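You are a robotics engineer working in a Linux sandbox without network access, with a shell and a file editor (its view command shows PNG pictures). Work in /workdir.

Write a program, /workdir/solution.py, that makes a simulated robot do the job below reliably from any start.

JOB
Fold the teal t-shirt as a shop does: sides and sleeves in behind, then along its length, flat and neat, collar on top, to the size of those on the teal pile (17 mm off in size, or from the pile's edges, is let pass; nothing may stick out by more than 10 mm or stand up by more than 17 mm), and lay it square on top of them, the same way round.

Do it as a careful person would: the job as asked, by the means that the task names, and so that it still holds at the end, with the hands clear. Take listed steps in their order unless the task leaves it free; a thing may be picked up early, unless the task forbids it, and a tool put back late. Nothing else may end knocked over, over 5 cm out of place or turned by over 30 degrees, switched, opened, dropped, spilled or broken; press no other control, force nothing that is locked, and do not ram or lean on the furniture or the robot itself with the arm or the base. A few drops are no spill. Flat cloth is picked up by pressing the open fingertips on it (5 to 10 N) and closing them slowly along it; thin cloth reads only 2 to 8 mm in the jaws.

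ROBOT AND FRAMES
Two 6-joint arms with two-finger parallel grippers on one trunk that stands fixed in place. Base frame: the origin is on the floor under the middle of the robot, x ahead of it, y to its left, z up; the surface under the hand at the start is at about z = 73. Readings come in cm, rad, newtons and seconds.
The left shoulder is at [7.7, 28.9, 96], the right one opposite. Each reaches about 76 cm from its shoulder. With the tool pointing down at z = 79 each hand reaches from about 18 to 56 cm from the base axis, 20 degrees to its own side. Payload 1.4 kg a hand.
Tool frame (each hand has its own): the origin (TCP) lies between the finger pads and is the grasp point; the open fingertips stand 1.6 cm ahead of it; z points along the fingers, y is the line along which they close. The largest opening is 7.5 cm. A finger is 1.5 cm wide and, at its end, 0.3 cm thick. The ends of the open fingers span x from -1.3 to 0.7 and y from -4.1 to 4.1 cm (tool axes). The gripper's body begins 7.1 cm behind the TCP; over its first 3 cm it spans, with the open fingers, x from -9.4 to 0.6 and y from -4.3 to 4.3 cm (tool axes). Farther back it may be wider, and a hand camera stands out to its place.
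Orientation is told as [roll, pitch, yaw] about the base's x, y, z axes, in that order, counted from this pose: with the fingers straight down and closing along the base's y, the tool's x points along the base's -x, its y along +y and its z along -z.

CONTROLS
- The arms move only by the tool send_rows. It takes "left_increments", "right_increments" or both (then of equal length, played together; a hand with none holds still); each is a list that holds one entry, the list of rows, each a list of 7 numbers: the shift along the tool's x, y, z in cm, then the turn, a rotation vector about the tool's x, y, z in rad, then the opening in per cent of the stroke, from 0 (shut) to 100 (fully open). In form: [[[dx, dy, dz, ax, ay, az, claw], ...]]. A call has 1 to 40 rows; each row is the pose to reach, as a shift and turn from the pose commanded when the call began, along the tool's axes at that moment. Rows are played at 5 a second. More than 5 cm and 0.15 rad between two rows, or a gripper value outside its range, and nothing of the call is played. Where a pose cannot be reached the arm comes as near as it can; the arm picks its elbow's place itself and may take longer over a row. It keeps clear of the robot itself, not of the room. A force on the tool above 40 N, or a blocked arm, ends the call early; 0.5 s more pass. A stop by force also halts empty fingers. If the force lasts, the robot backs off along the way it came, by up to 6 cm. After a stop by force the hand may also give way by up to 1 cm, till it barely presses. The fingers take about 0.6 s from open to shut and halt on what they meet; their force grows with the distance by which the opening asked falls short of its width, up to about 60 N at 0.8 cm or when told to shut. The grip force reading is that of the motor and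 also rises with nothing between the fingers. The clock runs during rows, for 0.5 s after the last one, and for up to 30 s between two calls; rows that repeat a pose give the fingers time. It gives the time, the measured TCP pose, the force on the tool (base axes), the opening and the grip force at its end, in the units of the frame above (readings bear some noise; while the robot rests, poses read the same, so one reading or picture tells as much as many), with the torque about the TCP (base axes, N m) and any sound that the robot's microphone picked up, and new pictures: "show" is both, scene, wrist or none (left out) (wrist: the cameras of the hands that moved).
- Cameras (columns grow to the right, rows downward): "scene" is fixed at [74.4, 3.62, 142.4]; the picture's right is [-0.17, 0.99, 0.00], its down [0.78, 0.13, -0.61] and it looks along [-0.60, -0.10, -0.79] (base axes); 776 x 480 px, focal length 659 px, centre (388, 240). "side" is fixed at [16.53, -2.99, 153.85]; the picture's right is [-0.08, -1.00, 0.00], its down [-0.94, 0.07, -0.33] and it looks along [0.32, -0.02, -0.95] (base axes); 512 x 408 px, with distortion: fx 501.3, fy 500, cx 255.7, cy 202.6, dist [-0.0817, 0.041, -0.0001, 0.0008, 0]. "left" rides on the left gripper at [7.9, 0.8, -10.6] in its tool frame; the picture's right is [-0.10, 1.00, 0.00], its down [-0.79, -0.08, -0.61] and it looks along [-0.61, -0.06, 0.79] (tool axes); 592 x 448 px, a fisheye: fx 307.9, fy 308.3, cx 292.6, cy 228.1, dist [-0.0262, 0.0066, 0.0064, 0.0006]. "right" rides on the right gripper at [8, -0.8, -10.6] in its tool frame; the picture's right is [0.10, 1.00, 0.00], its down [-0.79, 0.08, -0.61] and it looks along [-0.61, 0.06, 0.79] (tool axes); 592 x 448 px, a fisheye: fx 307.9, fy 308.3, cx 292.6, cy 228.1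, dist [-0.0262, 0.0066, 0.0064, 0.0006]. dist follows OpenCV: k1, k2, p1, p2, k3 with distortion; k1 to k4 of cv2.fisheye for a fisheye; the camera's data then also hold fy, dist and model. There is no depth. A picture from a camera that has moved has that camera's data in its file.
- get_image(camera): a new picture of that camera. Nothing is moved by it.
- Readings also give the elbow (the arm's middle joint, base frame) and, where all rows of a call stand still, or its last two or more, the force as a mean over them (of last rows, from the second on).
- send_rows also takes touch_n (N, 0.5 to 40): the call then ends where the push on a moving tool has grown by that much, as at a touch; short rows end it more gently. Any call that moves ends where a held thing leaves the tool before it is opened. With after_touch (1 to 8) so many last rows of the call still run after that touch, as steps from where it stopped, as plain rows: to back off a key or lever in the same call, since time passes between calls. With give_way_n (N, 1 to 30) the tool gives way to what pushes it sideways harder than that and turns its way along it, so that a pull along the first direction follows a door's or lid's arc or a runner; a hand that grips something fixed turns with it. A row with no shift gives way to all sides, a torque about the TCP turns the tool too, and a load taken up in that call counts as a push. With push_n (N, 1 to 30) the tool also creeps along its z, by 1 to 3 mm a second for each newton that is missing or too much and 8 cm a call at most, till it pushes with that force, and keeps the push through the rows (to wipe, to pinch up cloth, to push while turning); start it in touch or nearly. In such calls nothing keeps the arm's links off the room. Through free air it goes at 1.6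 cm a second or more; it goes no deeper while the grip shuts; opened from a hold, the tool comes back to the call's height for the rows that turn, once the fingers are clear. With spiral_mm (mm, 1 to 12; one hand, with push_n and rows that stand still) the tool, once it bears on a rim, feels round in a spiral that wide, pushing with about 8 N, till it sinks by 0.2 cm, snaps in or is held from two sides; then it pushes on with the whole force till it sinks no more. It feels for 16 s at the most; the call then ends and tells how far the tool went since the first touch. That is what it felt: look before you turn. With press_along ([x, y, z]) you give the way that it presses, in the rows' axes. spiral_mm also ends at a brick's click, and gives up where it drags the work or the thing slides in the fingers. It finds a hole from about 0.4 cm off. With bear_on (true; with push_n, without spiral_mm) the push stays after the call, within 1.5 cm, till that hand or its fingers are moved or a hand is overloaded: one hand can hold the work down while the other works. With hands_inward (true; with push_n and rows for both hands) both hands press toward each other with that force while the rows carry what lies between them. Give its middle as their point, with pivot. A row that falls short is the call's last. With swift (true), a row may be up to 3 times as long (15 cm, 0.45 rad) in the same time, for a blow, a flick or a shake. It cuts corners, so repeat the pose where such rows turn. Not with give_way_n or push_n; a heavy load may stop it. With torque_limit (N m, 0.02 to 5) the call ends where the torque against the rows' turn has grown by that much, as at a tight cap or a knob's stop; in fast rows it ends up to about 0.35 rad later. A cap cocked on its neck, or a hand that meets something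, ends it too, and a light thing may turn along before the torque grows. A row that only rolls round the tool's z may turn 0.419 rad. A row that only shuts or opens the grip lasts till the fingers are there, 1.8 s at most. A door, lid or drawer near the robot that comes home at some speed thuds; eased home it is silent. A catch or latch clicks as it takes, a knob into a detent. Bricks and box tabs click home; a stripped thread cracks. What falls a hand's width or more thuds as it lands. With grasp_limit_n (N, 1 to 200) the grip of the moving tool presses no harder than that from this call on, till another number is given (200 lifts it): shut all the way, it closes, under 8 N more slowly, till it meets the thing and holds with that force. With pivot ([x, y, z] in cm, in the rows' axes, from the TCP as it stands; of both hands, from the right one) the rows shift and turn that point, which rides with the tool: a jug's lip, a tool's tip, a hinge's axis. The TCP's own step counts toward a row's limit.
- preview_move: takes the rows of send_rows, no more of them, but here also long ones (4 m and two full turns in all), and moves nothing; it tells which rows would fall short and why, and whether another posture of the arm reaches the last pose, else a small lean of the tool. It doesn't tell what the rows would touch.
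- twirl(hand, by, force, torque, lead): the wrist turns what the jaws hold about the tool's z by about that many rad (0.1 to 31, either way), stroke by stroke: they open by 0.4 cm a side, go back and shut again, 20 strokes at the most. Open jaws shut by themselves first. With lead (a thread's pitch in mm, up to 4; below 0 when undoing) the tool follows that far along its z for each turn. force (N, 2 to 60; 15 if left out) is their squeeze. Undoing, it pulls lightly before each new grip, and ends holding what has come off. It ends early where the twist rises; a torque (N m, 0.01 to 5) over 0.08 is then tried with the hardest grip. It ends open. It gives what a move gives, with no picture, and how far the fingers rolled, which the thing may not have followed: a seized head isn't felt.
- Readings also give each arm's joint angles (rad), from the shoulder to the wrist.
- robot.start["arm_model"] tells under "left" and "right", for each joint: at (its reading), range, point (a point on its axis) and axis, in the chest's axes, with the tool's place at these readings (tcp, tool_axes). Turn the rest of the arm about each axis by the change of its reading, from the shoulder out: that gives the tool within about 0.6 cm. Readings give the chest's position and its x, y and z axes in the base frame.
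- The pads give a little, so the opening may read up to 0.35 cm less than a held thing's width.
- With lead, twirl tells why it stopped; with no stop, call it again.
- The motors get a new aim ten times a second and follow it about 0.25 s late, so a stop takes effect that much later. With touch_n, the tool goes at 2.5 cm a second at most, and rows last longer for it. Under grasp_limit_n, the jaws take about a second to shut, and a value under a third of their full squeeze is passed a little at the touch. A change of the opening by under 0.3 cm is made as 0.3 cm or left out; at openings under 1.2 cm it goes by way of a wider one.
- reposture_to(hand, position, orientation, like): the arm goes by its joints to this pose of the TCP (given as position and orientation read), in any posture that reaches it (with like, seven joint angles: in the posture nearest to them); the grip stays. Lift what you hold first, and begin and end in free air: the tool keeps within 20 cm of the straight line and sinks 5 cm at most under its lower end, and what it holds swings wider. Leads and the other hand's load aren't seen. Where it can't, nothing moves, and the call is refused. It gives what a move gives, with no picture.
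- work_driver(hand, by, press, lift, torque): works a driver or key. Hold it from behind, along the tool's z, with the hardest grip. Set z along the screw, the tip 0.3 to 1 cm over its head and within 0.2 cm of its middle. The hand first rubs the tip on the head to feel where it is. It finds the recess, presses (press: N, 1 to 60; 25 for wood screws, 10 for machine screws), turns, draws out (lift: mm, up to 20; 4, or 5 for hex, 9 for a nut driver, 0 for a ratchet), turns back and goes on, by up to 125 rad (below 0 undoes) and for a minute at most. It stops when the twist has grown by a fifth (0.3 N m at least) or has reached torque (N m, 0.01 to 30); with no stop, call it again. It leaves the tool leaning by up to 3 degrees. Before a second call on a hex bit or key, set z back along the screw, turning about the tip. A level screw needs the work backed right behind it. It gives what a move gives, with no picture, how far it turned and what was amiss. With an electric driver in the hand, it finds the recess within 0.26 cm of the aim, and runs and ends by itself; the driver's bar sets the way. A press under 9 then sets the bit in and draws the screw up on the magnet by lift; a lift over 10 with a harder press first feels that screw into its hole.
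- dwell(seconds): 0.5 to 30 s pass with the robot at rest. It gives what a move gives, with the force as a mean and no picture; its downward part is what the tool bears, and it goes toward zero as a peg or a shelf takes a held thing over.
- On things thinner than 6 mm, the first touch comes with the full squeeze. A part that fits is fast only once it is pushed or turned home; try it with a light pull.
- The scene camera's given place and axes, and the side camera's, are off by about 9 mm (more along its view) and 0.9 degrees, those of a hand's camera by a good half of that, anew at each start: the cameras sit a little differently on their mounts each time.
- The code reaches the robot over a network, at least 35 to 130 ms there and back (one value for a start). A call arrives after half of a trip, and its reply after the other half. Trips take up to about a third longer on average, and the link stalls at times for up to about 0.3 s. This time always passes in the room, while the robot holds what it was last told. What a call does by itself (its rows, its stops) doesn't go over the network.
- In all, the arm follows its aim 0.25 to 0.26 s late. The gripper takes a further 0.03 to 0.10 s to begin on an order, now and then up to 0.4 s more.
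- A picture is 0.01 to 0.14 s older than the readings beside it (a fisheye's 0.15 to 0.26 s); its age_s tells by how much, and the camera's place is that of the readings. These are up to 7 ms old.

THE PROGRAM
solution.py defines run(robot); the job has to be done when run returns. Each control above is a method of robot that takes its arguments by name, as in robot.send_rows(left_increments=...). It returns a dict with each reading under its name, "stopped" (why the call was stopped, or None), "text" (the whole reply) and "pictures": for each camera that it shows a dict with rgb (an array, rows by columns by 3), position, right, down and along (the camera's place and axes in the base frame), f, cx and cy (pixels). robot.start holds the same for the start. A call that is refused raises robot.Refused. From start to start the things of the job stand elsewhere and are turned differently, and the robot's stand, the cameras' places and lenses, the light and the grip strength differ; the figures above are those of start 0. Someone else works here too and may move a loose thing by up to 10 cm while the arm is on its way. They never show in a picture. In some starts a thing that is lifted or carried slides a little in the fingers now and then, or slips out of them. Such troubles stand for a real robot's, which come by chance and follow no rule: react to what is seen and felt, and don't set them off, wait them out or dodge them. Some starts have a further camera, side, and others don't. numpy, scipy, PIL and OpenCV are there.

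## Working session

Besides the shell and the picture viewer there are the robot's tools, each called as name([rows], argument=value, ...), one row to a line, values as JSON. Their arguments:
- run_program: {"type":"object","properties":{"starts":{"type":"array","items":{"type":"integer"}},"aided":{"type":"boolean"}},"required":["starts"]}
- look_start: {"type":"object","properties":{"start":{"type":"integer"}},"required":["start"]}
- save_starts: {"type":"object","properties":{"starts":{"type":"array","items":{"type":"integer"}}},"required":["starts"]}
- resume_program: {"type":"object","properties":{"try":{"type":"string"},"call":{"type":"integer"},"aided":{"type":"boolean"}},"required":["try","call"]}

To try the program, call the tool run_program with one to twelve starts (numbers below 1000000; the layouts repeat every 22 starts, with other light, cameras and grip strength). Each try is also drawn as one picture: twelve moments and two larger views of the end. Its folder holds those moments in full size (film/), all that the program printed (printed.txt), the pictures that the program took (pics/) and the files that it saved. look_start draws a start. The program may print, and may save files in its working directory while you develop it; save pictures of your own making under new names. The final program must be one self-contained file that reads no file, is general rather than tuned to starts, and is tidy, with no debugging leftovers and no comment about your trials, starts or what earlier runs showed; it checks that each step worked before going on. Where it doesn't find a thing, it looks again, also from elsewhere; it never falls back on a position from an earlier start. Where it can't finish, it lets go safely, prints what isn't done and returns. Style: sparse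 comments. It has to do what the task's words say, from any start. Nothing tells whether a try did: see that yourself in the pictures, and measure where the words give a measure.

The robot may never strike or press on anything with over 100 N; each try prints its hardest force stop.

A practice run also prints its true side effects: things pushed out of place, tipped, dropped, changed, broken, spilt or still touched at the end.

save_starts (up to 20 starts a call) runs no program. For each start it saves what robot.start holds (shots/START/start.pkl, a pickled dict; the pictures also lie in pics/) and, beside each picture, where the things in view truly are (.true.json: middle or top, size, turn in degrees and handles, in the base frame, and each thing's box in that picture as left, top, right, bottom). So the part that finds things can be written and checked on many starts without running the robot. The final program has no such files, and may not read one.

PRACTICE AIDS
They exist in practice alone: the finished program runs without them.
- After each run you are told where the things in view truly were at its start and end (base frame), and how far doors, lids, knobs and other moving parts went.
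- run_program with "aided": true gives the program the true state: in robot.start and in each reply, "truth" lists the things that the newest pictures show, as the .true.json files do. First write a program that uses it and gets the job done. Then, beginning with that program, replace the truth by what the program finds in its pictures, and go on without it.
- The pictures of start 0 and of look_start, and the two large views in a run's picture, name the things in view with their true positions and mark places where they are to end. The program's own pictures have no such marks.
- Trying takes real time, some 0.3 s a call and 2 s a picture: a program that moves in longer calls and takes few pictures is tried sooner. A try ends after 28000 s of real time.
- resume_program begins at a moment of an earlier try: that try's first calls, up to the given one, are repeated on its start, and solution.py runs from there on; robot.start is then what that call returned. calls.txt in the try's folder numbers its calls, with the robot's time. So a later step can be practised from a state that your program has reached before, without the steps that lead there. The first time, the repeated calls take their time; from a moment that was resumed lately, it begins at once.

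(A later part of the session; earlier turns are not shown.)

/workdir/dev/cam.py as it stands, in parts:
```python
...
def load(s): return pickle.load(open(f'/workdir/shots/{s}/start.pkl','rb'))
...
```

```bash
cd /workdir; cat runs/017_start43/log.txt; cat runs/018_start43/log.txt; cat runs/019_start43/log.txt; ls runs/019_start43; python3 -c "
import pickle
d=pickle.load(open('runs/019_start43/'+sorted([f for f in __import__('os').listdir('runs/019_start43') if f.endswith('.pkl')])[-1],'rb'))
r=d['r']
print(r.keys()); print(r['text'])
for t in r['truth']: print(t)
"
```

```text
frame strip [25.7 -0.5] -0.3 corners [[1.0, -4.4, 2.4], [0.8, 4.4, 1.8], [33.9, -2.8, 1.8], [34.7, 3.2, 2.8]] top 76.0
#18 above t=67.3 real=5 
    l [27.81  6.08 76.52] err [-0.17  0.09 -0.48] [0.4 0.9 0.4] F [-2.4, 4.2, 2.8] w 4.5 g 0.1
    r [27.44 -7.28 76.36] err [-0.48 -0.27 -0.64] [-0.7  0.9 -0. ] F [-0.3, -2.5, 3.2] w 4.5 g 0.0
    T [[26.7, -4.9, 75.4], [26.5, 3.9, 74.8], [59.6, -3.5, 74.8], [60.4, 2.5, 75.8]] [69.1, -0.7, 73.2] top 76.0
#19 press t=69.5 real=13 
    l [27.45  6.56 73.44] err [-0.53  0.57 -0.51] [1.4 1.  0.1] F [1.4, 0.4, 14.9] w 4.5 g 0.0
    r [27.46 -7.39 73.46] err [-0.46 -0.39 -0.48] [-0.9  0.8 -0.2] F [1.0, -0.4, 16.7] w 4.5 g 0.0
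#20 close t=71.6 real=26 stopped in row 3 (left hand): the held thing left the tool; the commanded pose is now the measured one
    l [27.4   6.38 73.52] err [0. 0. 0.] [0. 0. 0.] F [0.0, 1.4, 3.4] w 2.86 g 0.0
    r [26.97 -7.24 73.52] err [0. 0. 0.] [0. 0. 0.] F [-0.4, 0.0, 1.8] w 3.07 g 0.2
#21 lift t=73.2 real=36 
    l [30.38  5.98 74.61] err [ 0.15 -0.   -0.09] [ 0.2 -0.4 -0.2] F [-4.4, 3.0, 2.0] w 0.6 g 3.3
    r [30.15 -7.13 74.48] err [-0.02 -0.11 -0.23] [-0.5 -0.3  0.1] F [-5.6, -2.1, 1.6] w 0.57 g 12.1
    T [[29.1, -5.6, 75.9], [30.1, 4.4, 76.4], [58.6, -3.5, 74.8], [59.4, 2.5, 75.8]] [68.1, -0.8, 73.2] top 76.7
#22 half t=76.9 real=58 
    l [43.39  6.71 89.75] err [ 0.26  0.09 -0.19] [ 0.5 -0.8  0.3] F [-9.9, 2.5, -2.7] w 0.44 g 11.0
    r [43.22 -7.88 89.54] err [ 0.16 -0.1  -0.41] [-0.5 -0.6 -0.2] F [-9.6, -1.8, -2.8] w 0.55 g 11.0
    T [[42.3, -5.4, 91.0], [43.4, 5.0, 91.6], [54.2, -3.3, 74.8], [54.9, 2.7, 75.8]] [63.7, -0.6, 73.2] top 91.6
   !! lean left 13
   !! lean right 12
#23 over t=79.8 real=77 
    l [59.27  6.61 76.91] err [-0.07  0.06  0.41] [ -3.7 -11.7   4.8] F [-11.1, 2.9, 2.4] w 0.44 g 10.7
    r [58.73 -8.01 76.34] err [-0.54 -0.16 -0.16] [ 2.7 -9.5 -4.4] F [-9.0, -1.8, 2.3] w 0.55 g 10.6
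    T [[57.9, -5.6, 77.8], [59.2, 5.0, 78.9], [54.4, -3.4, 74.5], [55.6, 2.8, 75.2]] [63.7, -0.6, 73.2] top 78.9
   !! lean left 17
   !! lean right 16
#24 off t=86.9 real=108 
    l [61.57  9.93 81.32] err [0.22 0.1  0.32] [ -4.8 -15.9   6.2] F [9.1, -2.6, -1.5] w 1.95 g 0.0
    r [ 60.92 -11.5   80.16] err [-0.33 -0.34 -0.84] [  3.4 -13.7  -5.9] F [10.9, 3.6, -2.4] w 2.05 g 0.1
   !! lean right 11
   !! lean left 12
#25 look t=91.6 real=113 
    r [ 35.98 -24.97  95.29] err [-0.02  0.03  0.29] [ 0.2 -0.3  0. ] F [8.7, -0.7, 2.2] w 0.0 g 45.2
    l [43.6  -1.1  88.57] err [ 0.3  -0.52  0.57] [-5.1 -4.7 -5.8] F [3.7, -2.0, -0.3] w 7.49 g 0.0
    T [[64.4, -5.2, 74.1], [63.8, 4.9, 74.0], [54.4, -3.4, 74.6], [55.5, 2.8, 75.2]] [63.7, -0.6, 73.2] top 77.2
REL centre [-1.1, -0.2, 1.2] corners [[9.0, 9.2, 0.6], [-10.6, 9.1, 0.6], [-9.9, -9.8, 2.0], [8.7, -9.9, 0.9]] neck [9.9, -0.0, 0.2] hem [[10.6, -4.6, 1.1], [9.9, 5.5, 1.0]] top 4.2
   !! lean left 17
#26 above t=96.1 real=118 
    l [43.45 -0.25 77.56] err [-0.4   0.26 -0.94] [ 0.8  1.2 -0.1] F [12.4, -10.8, -1.6] w 4.39 g 0.0
    r [ 29.84 -36.17  95.14] err [-0.16 -0.17  0.14] [-0.6 -0.1  0.3] F [8.1, -0.4, 3.8] w 0.0 g 45.2
    T [[64.4, -5.2, 74.1], [63.8, 4.9, 74.0], [54.4, -3.4, 74.6], [55.5, 2.8, 75.2]] [63.7, -0.6, 73.2] top 77.2
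#27 press t=98.9 real=129 
    l [43.66 -0.58 73.64] err [-0.19 -0.08  0.34] [ 0.3 -0.3 -0.4] F [-9.0, 6.8, 10.6] w 4.39 g 0.1
#28 close t=103.3 real=163 stopped in row 8 (left hand): the held thing left the tool; the commanded pose is now the measured one
    l [44.79 -0.53 73.74] err [0. 0. 0.] [0. 0. 0.] F [-0.2, -0.9, 2.7] w 0.62 g 2.3
#29 lift t=104.8 real=172 
    l [46.04 -0.66 74.61] err [-0.06 -0.14  0.31] [-0.1 -0.1 -0.3] F [-8.4, 5.8, 1.8] w 0.42 g 9.8
    T [[64.6, -5.4, 74.0], [63.9, 5.0, 74.0], [54.8, -3.7, 74.6], [55.6, 2.6, 75.4]] [63.8, -0.5, 73.2] top 77.4
#30 up t=109.9 real=201 
    l [ 36.03  18.21 100.73] err [ 0.03  0.21 -0.27] [-0.9 -2.3 -0.1] F [7.0, -4.6, 4.0] w 0.42 g 9.2
    T [[41.1, 12.3, 80.5], [35.9, 23.9, 78.1], [36.8, 14.0, 86.1], [39.8, 19.7, 84.7]] [37.0, 17.7, 79.7] top 102.8
#31 turn t=115.2 real=259 
    l [ 37.83  30.11 100.55] err [-0.17  0.11 -0.45] [ 0.1 -0.7 -0.2] F [7.7, 0.1, 2.1] w 0.39 g 9.3
    T [[36.4, 37.4, 80.2], [35.4, 25.0, 77.8], [39.3, 33.4, 85.0], [34.2, 30.4, 83.5]] [37.1, 30.8, 79.7] top 102.4
#32 hang t=118.9 real=294 
    l [ 57.56  42.68 101.4 ] err [ 0.22  0.44 -0.5 ] [ 0.6  0.2 -0.1] F [-1.5, -0.7, -0.1] w 0.39 g 9.2
    T [[55.7, 49.2, 80.4], [53.2, 37.0, 78.8], [59.4, 45.9, 84.6], [55.1, 43.2, 83.0]] [57.5, 43.2, 80.5] top 102.9
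#33 lay t=123.9 real=342 
    l [34.51 50.69 78.86] err [-0.   -0.31 -0.54] [-0.6  0.6 -0.1] F [1.5, -0.7, 3.7] w 0.39 g 9.2
    T [[51.1, 51.3, 78.8], [49.8, 38.7, 77.3], [51.8, 47.0, 78.6], [50.5, 42.8, 77.3]] [53.3, 41.4, 77.5] top 82.3
REL centre [-0.1, -0.5, 2.0] corners [[-11.2, 3.5, 2.3], [-8.7, -9.3, 2.0], [10.5, -5.9, 0.6], [8.5, 9.8, 2.1]] neck [9.5, -2.2, 0.3] hem [[3.9, 6.2, 1.6], [7.2, -6.0, 0.1]] top 5.1
#34 push t=125.3 real=361 
    l [36.78 49.97 79.18] err [-0.06 -0.13 -0.22] [-0.4  0.1 -0.1] F [-4.4, -3.4, 1.0] w 0.39 g 9.3
    T [[51.3, 51.2, 78.6], [49.8, 38.7, 77.3], [52.0, 46.8, 78.5], [50.5, 42.8, 77.3]] [53.3, 41.3, 77.3] top 82.1
REL centre [0.2, -0.5, 2.0] corners [[-8.9, 6.3, 1.3], [-8.7, -9.1, 2.0], [10.7, -6.0, 0.5], [8.5, 10.0, 1.4]] neck [9.6, -2.3, 0.1] hem [[4.2, 6.2, 1.4], [7.2, -6.0, 0.1]] top 4.9
#35 off t=127.6 real=386 
    l [34.51 51.25 83.09] err [ 0.06  0.22 -0.38] [0.5 0.4 0.1] F [1.0, -0.3, -4.2] w 2.52 g 0.1
#36 top t=132.2 real=394 
    l [41.49 48.11 94.3 ] err [ 0.02 -0.22  0.1 ] [ 0.9 -2.9 -0.6] F [4.2, 1.5, 1.8] w 7.49 g 0.1
    T [[51.3, 51.2, 78.6], [49.8, 38.7, 77.3], [52.0, 46.8, 78.5], [50.5, 42.8, 77.3]] [53.3, 41.3, 77.3] top 82.1
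REL centre [0.1, -0.5, 2.0] corners [[-10.8, 3.7, 2.3], [-8.7, -9.4, 1.5], [10.7, -6.0, 0.5], [8.4, 10.1, 1.4]] neck [9.6, -2.3, 0.1] hem [[4.2, 6.2, 1.4], [7.2, -6.0, 0.1]] top 4.9
#37 flank t=136.2 real=399 
    l [37.71 29.06 78.11] err [-0.68 -0.1  -0.59] [-0.5  1.6 -0.5] F [1.0, 0.9, 3.4] w 7.49 g 0.1
    T [[51.3, 51.2, 78.6], [49.8, 38.7, 77.3], [52.0, 46.8, 78.5], [50.5, 42.8, 77.3]] [53.3, 41.3, 77.3] top 82.1
{'w': 7.4, 'out': 1.0, 'F': 8, 'drift': 0, 'z': 0.3, 'a': 12, 't2': 45, 'dip': 2, 'back': 0, 'z2': 2.2}
   !! lean left 27
#26 above t=96.2 real=7 
    l [44.96 -0.18 77.88] err [-0.44  0.32 -0.62] [ 0.9  0.5 -0.2] F [-3.0, 2.5, 0.4] w 7.49 g 0.0
    r [ 41.78 -22.07  83.74] err [-0.22 -0.07 -0.26] [-0.5  0.4  0.2] F [-8.4, 3.8, -0.6] w 7.49 g 0.1
    T [[64.4, -5.2, 74.1], [63.8, 4.9, 74.0], [54.4, -3.4, 74.6], [55.5, 2.8, 75.2]] [63.7, -0.6, 73.2] top 77.2
#27 press t=99.0 real=28 
    l [45.33 -0.49 73.65] err [-0.07  0.01  0.25] [-0.  -0.1 -0.1] F [-4.6, 2.6, 12.7] w 7.49 g 0.0
#28 close t=109.4 real=185 
    l [47.26 -0.74 73.65] err [ 1.86 -0.23  0.25] [-0.6 -4.2 -0. ] F [0.7, -0.5, 11.0] w 1.53 g 5.9
#29 lift t=111.3 real=212 
    l [49.7  -1.08 75.53] err [ 0.6  -0.55  1.13] [-2.5 -3.3 -0.5] F [-1.8, 0.6, 1.2] w 1.01 g 13.3
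    T [[65.2, -4.7, 74.0], [63.7, 5.5, 74.0], [55.2, -3.8, 74.6], [55.6, 2.6, 75.3]] [64.0, 0.0, 73.2] top 78.9
#30 up t=116.4 real=284 
    l [ 35.89  18.05 101.01] err [-0.11  0.05  0.01] [-0.6 -2.9 -0.7] F [6.4, -4.8, 3.0] w 0.94 g 22.4
    r [ 42.06 -22.15  83.87] err [ 0.06 -0.15 -0.13] [-0.5 -0.   0.1] F [6.4, -1.0, -0.4] w 7.49 g 0.1
    T [[39.6, 15.1, 84.5], [37.1, 21.6, 84.6], [37.5, 15.7, 94.3], [36.5, 20.6, 93.1]] [31.2, 16.1, 85.4] top 104.2
#31 turn t=121.7 real=355 
    l [ 37.85  29.92 100.84] err [-0.15 -0.08 -0.16] [ 0.5 -1.5 -0.9] F [8.7, 0.3, 3.5] w 0.91 g 20.3
    r [ 42.   -22.13  83.87] err [-0.   -0.13 -0.13] [-0.5  0.   0.1] F [7.2, -0.8, -0.5] w 7.49 g 0.1
    T [[36.3, 34.1, 84.3], [34.4, 28.8, 84.4], [38.1, 31.7, 94.3], [35.6, 28.1, 92.8]] [42.9, 27.5, 85.3] top 104.1
#32 hang t=125.4 real=406 
    l [56.05 42.89 99.16] err [-0.36  0.29 -0.04] [1.1 0.6 0. ] F [-13.1, -7.6, -7.1] w 0.88 g 19.7
    r [ 41.99 -22.2   83.94] err [-0.01 -0.2  -0.06] [-0.5  0.  -0. ] F [6.5, -0.3, -1.9] w 7.49 g 0.0
    T [[56.0, 45.1, 81.9], [55.3, 42.1, 81.7], [57.2, 44.0, 92.5], [55.2, 41.0, 90.9]] [63.2, 39.4, 84.6] top 102.1
#33 lay t=130.4 real=451 
    l [39.08 48.99 79.38] err [-0.28 -0.15 -0.02] [0.1 0.9 0. ] F [0.6, -0.7, 5.0] w 0.88 g 19.9
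    T [[53.5, 45.5, 78.1], [51.7, 41.6, 78.5], [46.4, 48.0, 79.1], [45.0, 42.9, 78.6]] [54.0, 41.8, 80.1] top 84.0
REL centre [-0.7, -0.6, 2.1] corners [[-6.4, 8.3, 2.7], [-5.9, -8.7, 4.1], [10.2, -6.5, 1.9], [9.8, 6.3, 0.4]] neck [10.0, -1.6, 2.9] hem [[8.3, 1.7, 0.9], [8.0, -2.6, 1.3]] top 6.8
#34 off t=132.9 real=469 
    l [34.44 51.28 85.79] err [-0.04  0.27  0.16] [ 0.6 -0.1  0.1] F [1.1, -0.2, -4.3] w 3.46 g 0.1
#35 top t=137.7 real=477 
    l [41.44 48.06 94.35] err [-0.03 -0.27  0.15] [ 1.6 -3.1 -0.8] F [-5.3, -1.0, 0.7] w 7.46 g 0.0
    T [[53.9, 45.7, 78.0], [51.8, 41.3, 78.1], [46.6, 48.0, 79.0], [45.1, 42.8, 78.5]] [54.3, 41.8, 79.2] top 81.6
REL centre [-1.1, -0.7, 1.7] corners [[-9.3, 8.6, 2.0], [-9.5, -10.0, 1.6], [11.1, -6.3, 1.7], [9.9, 6.6, 0.1]] neck [10.3, -1.5, 2.0] hem [[8.6, 2.0, 0.8], [8.2, -2.9, 0.9]] top 4.4
#36 flank t=141.8 real=480 
    l [37.89 29.13 78.38] err [-0.5  -0.04 -0.32] [-0.1  1.  -0.4] F [0.9, 0.4, 3.6] w 7.46 g 0.1
    T [[53.9, 45.7, 78.0], [51.8, 41.3, 78.1], [46.6, 48.0, 79.0], [45.1, 42.8, 78.5]] [54.3, 41.8, 79.2] top 81.6
{'w': 6, 'out': 1.0, 'F': 8, 'drift': 1, 'z': 0.3, 'a': 12, 't2': 45, 'dip': 2, 'back': 0, 'z2': 2.2}
   !! lean left 23
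#26 above t=96.2 real=5 
    l [44.26 -0.35 77.85] err [-0.44  0.15 -0.65] [ 0.6  0.9 -0.2] F [6.8, -6.2, 0.4] w 5.9 g 0.0
    r [ 41.85 -22.14  83.8 ] err [-0.15 -0.14 -0.2 ] [-0.8  0.4  0.2] F [-8.2, 3.7, -0.6] w 7.49 g 0.1
    T [[64.4, -5.2, 74.1], [63.8, 4.9, 74.0], [54.4, -3.4, 74.6], [55.5, 2.8, 75.2]] [63.7, -0.6, 73.2] top 77.2
#27 press t=99.2 real=19 
    l [44.44 -0.41 73.63] err [-0.26  0.09  0.28] [ 0.1  0.3 -0. ] F [-5.1, 3.0, 13.2] w 5.9 g 0.0
#28 close t=102.7 real=48 
    l [47.28 -0.55 73.69] err [-0.42 -0.03  0.34] [-0.3 -0.7 -0.4] F [2.1, -4.6, 11.4] w 1.2 g 7.6
#29 lift t=104.4 real=61 
    l [47.54 -0.4  74.69] err [-0.16  0.11  0.33] [-0.4 -1.  -0.7] F [-0.5, -1.3, -1.7] w 0.73 g 6.9
    T [[64.5, -5.3, 74.1], [63.9, 4.9, 74.0], [54.6, -3.5, 74.6], [55.6, 2.8, 75.4]] [63.7, -0.6, 73.2] top 77.2
#30 up t=109.4 real=92 
    l [ 35.86  18.07 100.91] err [-0.14  0.07 -0.09] [-0.4 -2.8 -0.2] F [6.2, -5.0, 2.8] w 0.65 g 6.9
    r [ 42.03 -22.15  83.91] err [ 0.03 -0.15 -0.09] [-0.5 -0.   0.2] F [3.4, 0.0, -0.6] w 7.49 g 0.1
    T [[38.4, 13.7, 81.4], [35.5, 23.5, 81.9], [37.5, 15.7, 91.8], [37.9, 22.1, 92.0]] [39.2, 19.8, 82.7] top 103.4
#31 turn t=114.7 real=131 
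    l [ 37.62  30.16 100.81] err [-0.38  0.16 -0.19] [ 0.5 -1.1 -0.6] F [9.0, -0.1, 3.3] w 0.62 g 5.7
    r [ 42.04 -22.17  83.93] err [ 0.04 -0.17 -0.07] [-0.4  0.  -0. ] F [6.2, -0.7, -0.5] w 7.49 g 0.1
    T [[37.7, 35.6, 81.1], [35.5, 26.3, 81.1], [37.9, 32.3, 91.5], [33.2, 28.0, 91.7]] [33.5, 30.8, 82.6] top 103.3
#32 hang t=118.4 real=171 
    l [ 56.09  42.87 100.34] err [-0.31  0.28 -0.26] [0.8 0.8 0.3] F [-11.5, -6.8, -6.2] w 0.62 g 5.4
    r [ 41.99 -22.17  83.95] err [-0.01 -0.17 -0.05] [-0.4  0.  -0. ] F [6.8, -2.2, 0.5] w 7.49 g 0.0
    T [[56.0, 47.8, 79.7], [53.1, 40.2, 79.8], [58.3, 44.6, 91.0], [51.8, 42.1, 90.6]] [54.9, 42.5, 81.8] top 102.4
#33 lay t=123.4 real=206 
    l [37.93 49.48 79.44] err [-0.13 -0.16  0.04] [ 0.   0.5 -0.1] F [0.7, -0.7, 4.2] w 0.62 g 5.9
    T [[54.2, 51.0, 78.0], [50.8, 38.9, 77.7], [48.0, 48.2, 80.8], [45.4, 41.3, 78.0]] [52.0, 40.8, 77.3] top 82.3
REL centre [0.1, -0.8, 2.1] corners [[-7.7, 8.2, 1.2], [-8.2, -8.8, 3.7], [10.6, -7.2, 1.0], [10.3, 5.7, 0.4]] neck [8.5, -3.3, 0.1] hem [[6.9, 7.1, 0.8], [8.1, -5.5, 0.5]] top 5.1
#34 off t=125.9 real=218 
    l [34.13 51.6  84.82] err [0.03 0.44 0.18] [ 0.9 -0.2  0.3] F [1.1, 0.0, -4.4] w 3.54 g 0.0
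#35 top t=130.7 real=223 
    l [41.28 47.95 94.58] err [-0.19 -0.38  0.38] [ 1.3 -2.9 -0.8] F [-2.6, -0.2, 0.4] w 7.49 g 0.0
    T [[54.5, 51.2, 77.8], [51.0, 38.8, 77.6], [48.4, 48.1, 80.9], [45.5, 41.3, 77.9]] [52.0, 40.8, 77.3] top 82.3
REL centre [0.2, -0.8, 2.0] corners [[-7.8, 8.1, 1.0], [-8.8, -9.2, 1.9], [10.7, -7.5, 0.7], [10.3, 5.8, 0.2]] neck [8.5, -3.3, 0.1] hem [[7.1, 7.3, 0.6], [8.3, -5.5, 0.4]] top 5.1
#36 flank t=134.7 real=226 
    l [37.83 29.18 78.4 ] err [-0.56  0.01 -0.3 ] [ 0.   1.1 -0.4] F [-0.6, 1.5, 4.0] w 7.49 g 0.1
    T [[54.5, 51.2, 77.8], [51.0, 38.8, 77.6], [48.4, 48.1, 80.9], [45.5, 41.3, 77.9]] [52.0, 40.8, 77.3] top 82.3
c026.pkl
c029.pkl
c030.pkl
c031.pkl
c032.pkl
c033.pkl
c035.pkl
c036.pkl
calls.txt
film
film.png
log.txt
pics
printed.txt
solution.py
dict_keys(['stopped', 'text', 't', 'left_position', 'left_orientation', 'left_contact_force', 'left_torque', 'left_width', 'left_grip_force', 'left_joint angles', 'left_elbow', 'right_position', 'right_orientation', 'right_contact_force', 'right_torque', 'right_width', 'right_grip_force', 'right_joint angles', 'right_elbow', "left joints allow a turn about the tool's z of", 'chest position', 'chest axes', 'truth', 'pictures'])
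t: 134.7
left_position: [37.78, 28.22, 79.96]
left_orientation: [0.071, -0.517, 1.077]
left_contact_force: [-0.6, 1.5, 4.0]
left_torque: [-0.06, 0.16, -0.04]
left_width: 7.49
left_grip_force: 0.1
left_joint angles: [0.197, 0.379, 0.0, 2.15, 0.527, 2.084, 1.271]
left_elbow: [17.51, 27.69, 120.5]
right_position: [42.0, -23.05, 85.4]
right_orientation: [0.026, -0.693, 1.52]
right_contact_force: [6.2, -1.5, -0.2]
right_torque: [-0.08, 0.05, 0.05]
right_width: 7.49
right_grip_force: 0.1
right_joint angles: [-0.009, 0.45, 0.0, 1.827, 0.862, 0.878, -1.538]
right_elbow: [19.49, -30.1, 119.79]
left joints allow a turn about the tool's z of: [3.491, -0.698]
chest position: [-0.01, 0.01, 96.0]
chest axes: [[1.0, 0.0, 0.0], [0.0, 1.0, 0.0], [0.0, 0.0, 1.0]]
{'name': 'teal t-shirt', 'centre': [45.1, 46.1, 79.2], 'corners': [[40.8, 57.3, 78.2], [33.7, 41.5, 79.1], [52.5, 36.1, 77.9], [56.9, 48.6, 77.4]], 'top_z': 82.3, 'own_corners': [[54.5, 51.2, 77.8], [51.0, 38.8, 77.6], [48.4, 48.1, 80.9], [45.5, 41.3, 77.9]], 'lies_open': 0.24, 'neck': [52.0, 40.8, 77.3]}
{'name': 'folded teal t-shirt', 'centre': [45.8, 46.2, 74.0], 'size': [18.9, 22.9, 2.1], 'yaw': -113.0, 'tilt': 0, 'foot_top_z': [72.8, 75.2]}
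{'name': 'folded teal t-shirt', 'centre': [45.2, 46.9, 76.1], 'size': [18.9, 22.9, 2.1], 'yaw': -111.0, 'tilt': 0, 'foot_top_z': [75.1, 77.2]}
```

```bash
cd /workdir; python3 dev/pp.py 3 560 010_43 3/lrs,10/lrs,17/lrs; cp dev/m.png dev/m1.png; python3 dev/top.py 3 017_43 018_43 019_43; cp dev/m.png dev/m2.png
```

```text
(no output)
```

View /workdir/dev/m1.png

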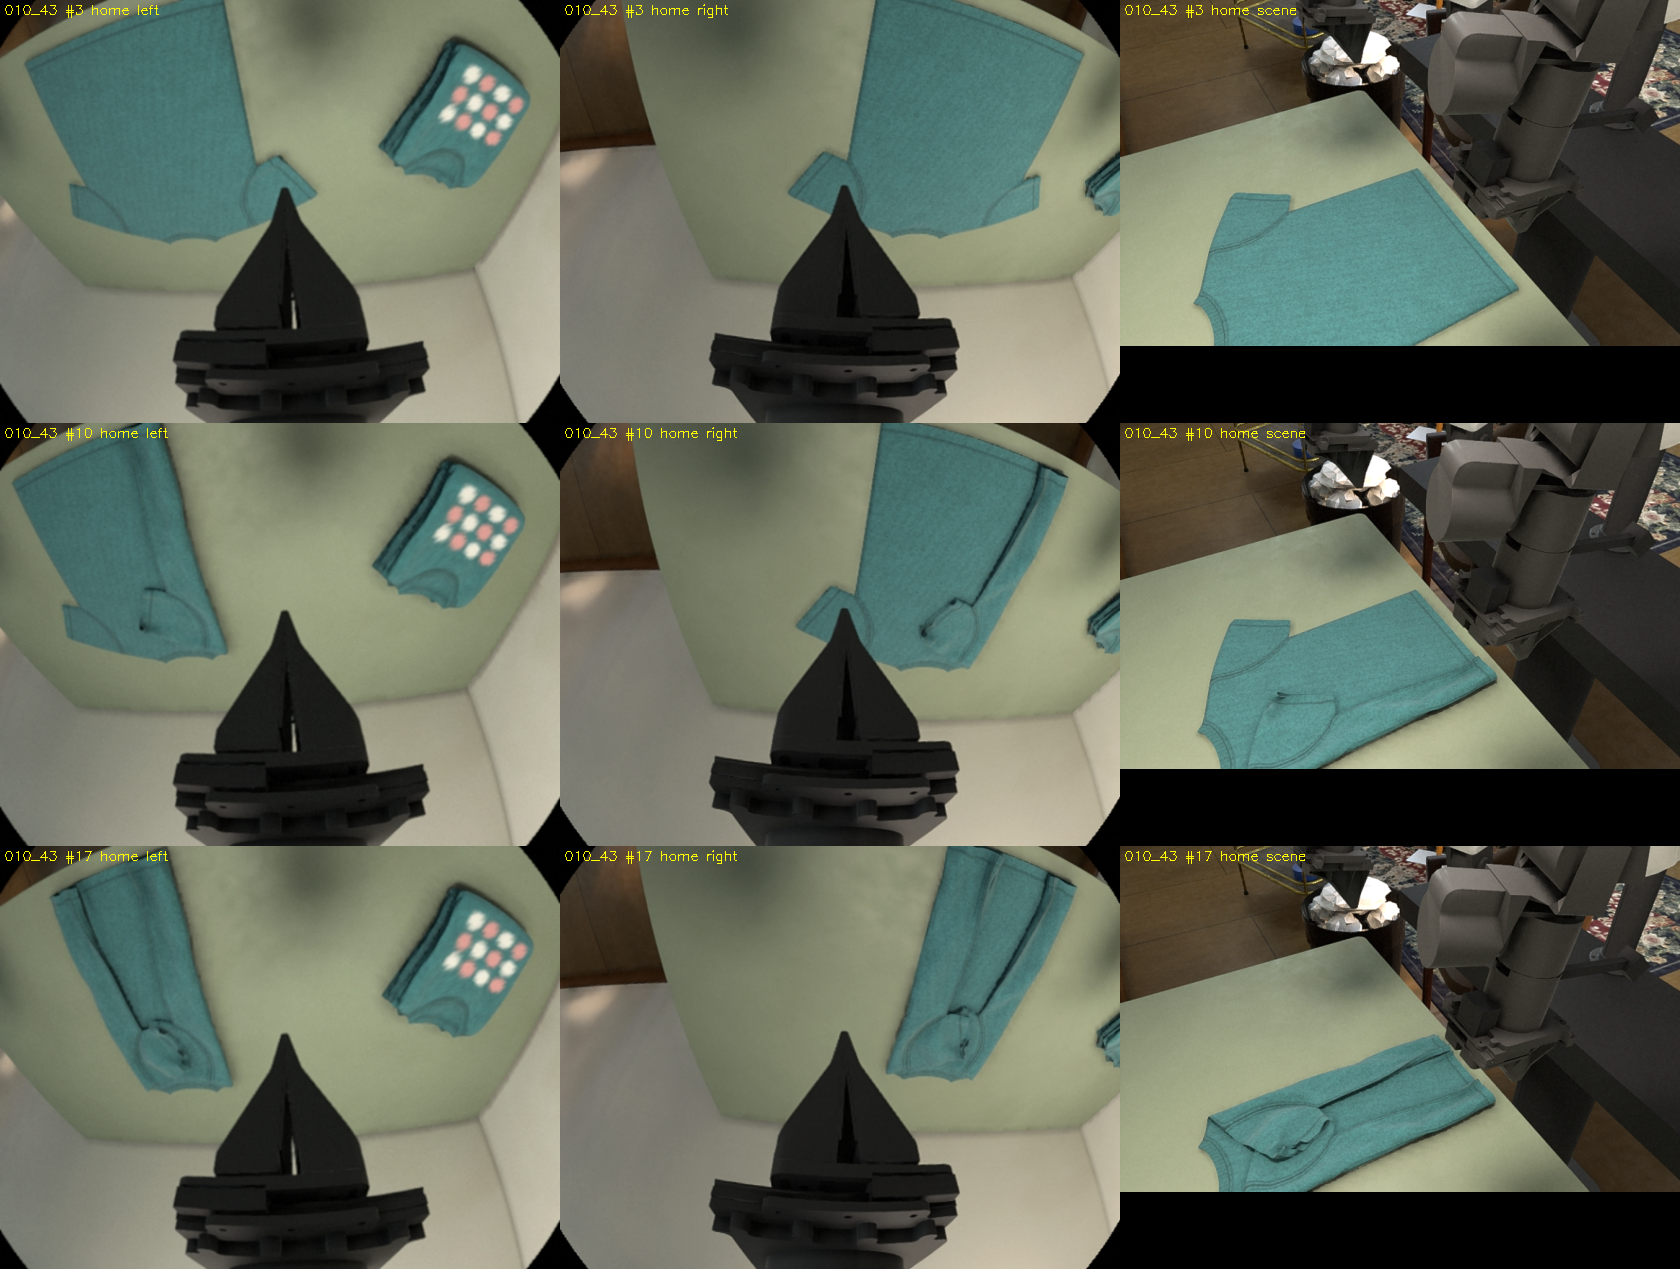

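View /workdir/dev/m2.png

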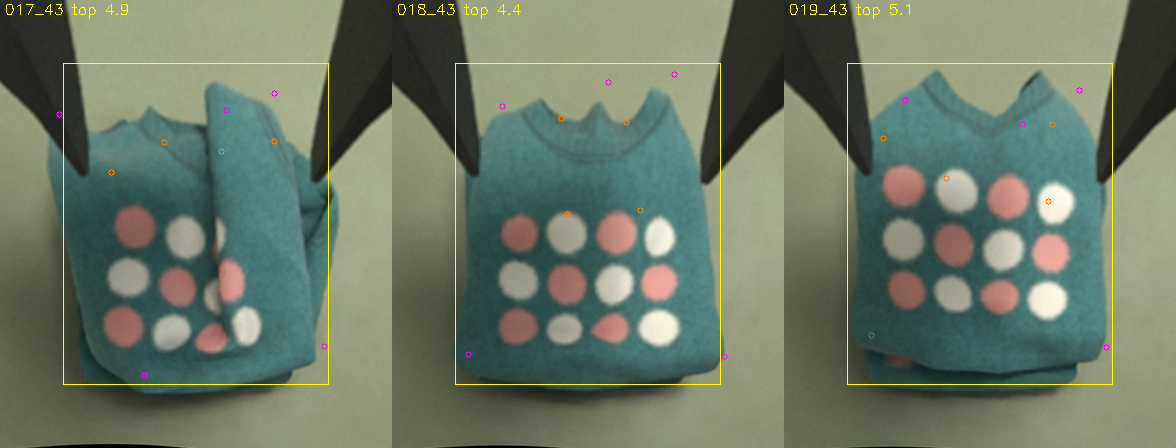

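```bash
cd /workdir; python3 dev/pp.py 4 440 017_43 18/lr,22/lr,23/l,25/lr,26/l; cp dev/m.png dev/m1.png;  python3 dev/pp.py 4 440 018_43,019_43 lift/l,up/l,turn/l,hang/l,lay/l,up/r,up/s,flank/l; cp dev/m.png dev/m2.png
```

```text
(no output)
```

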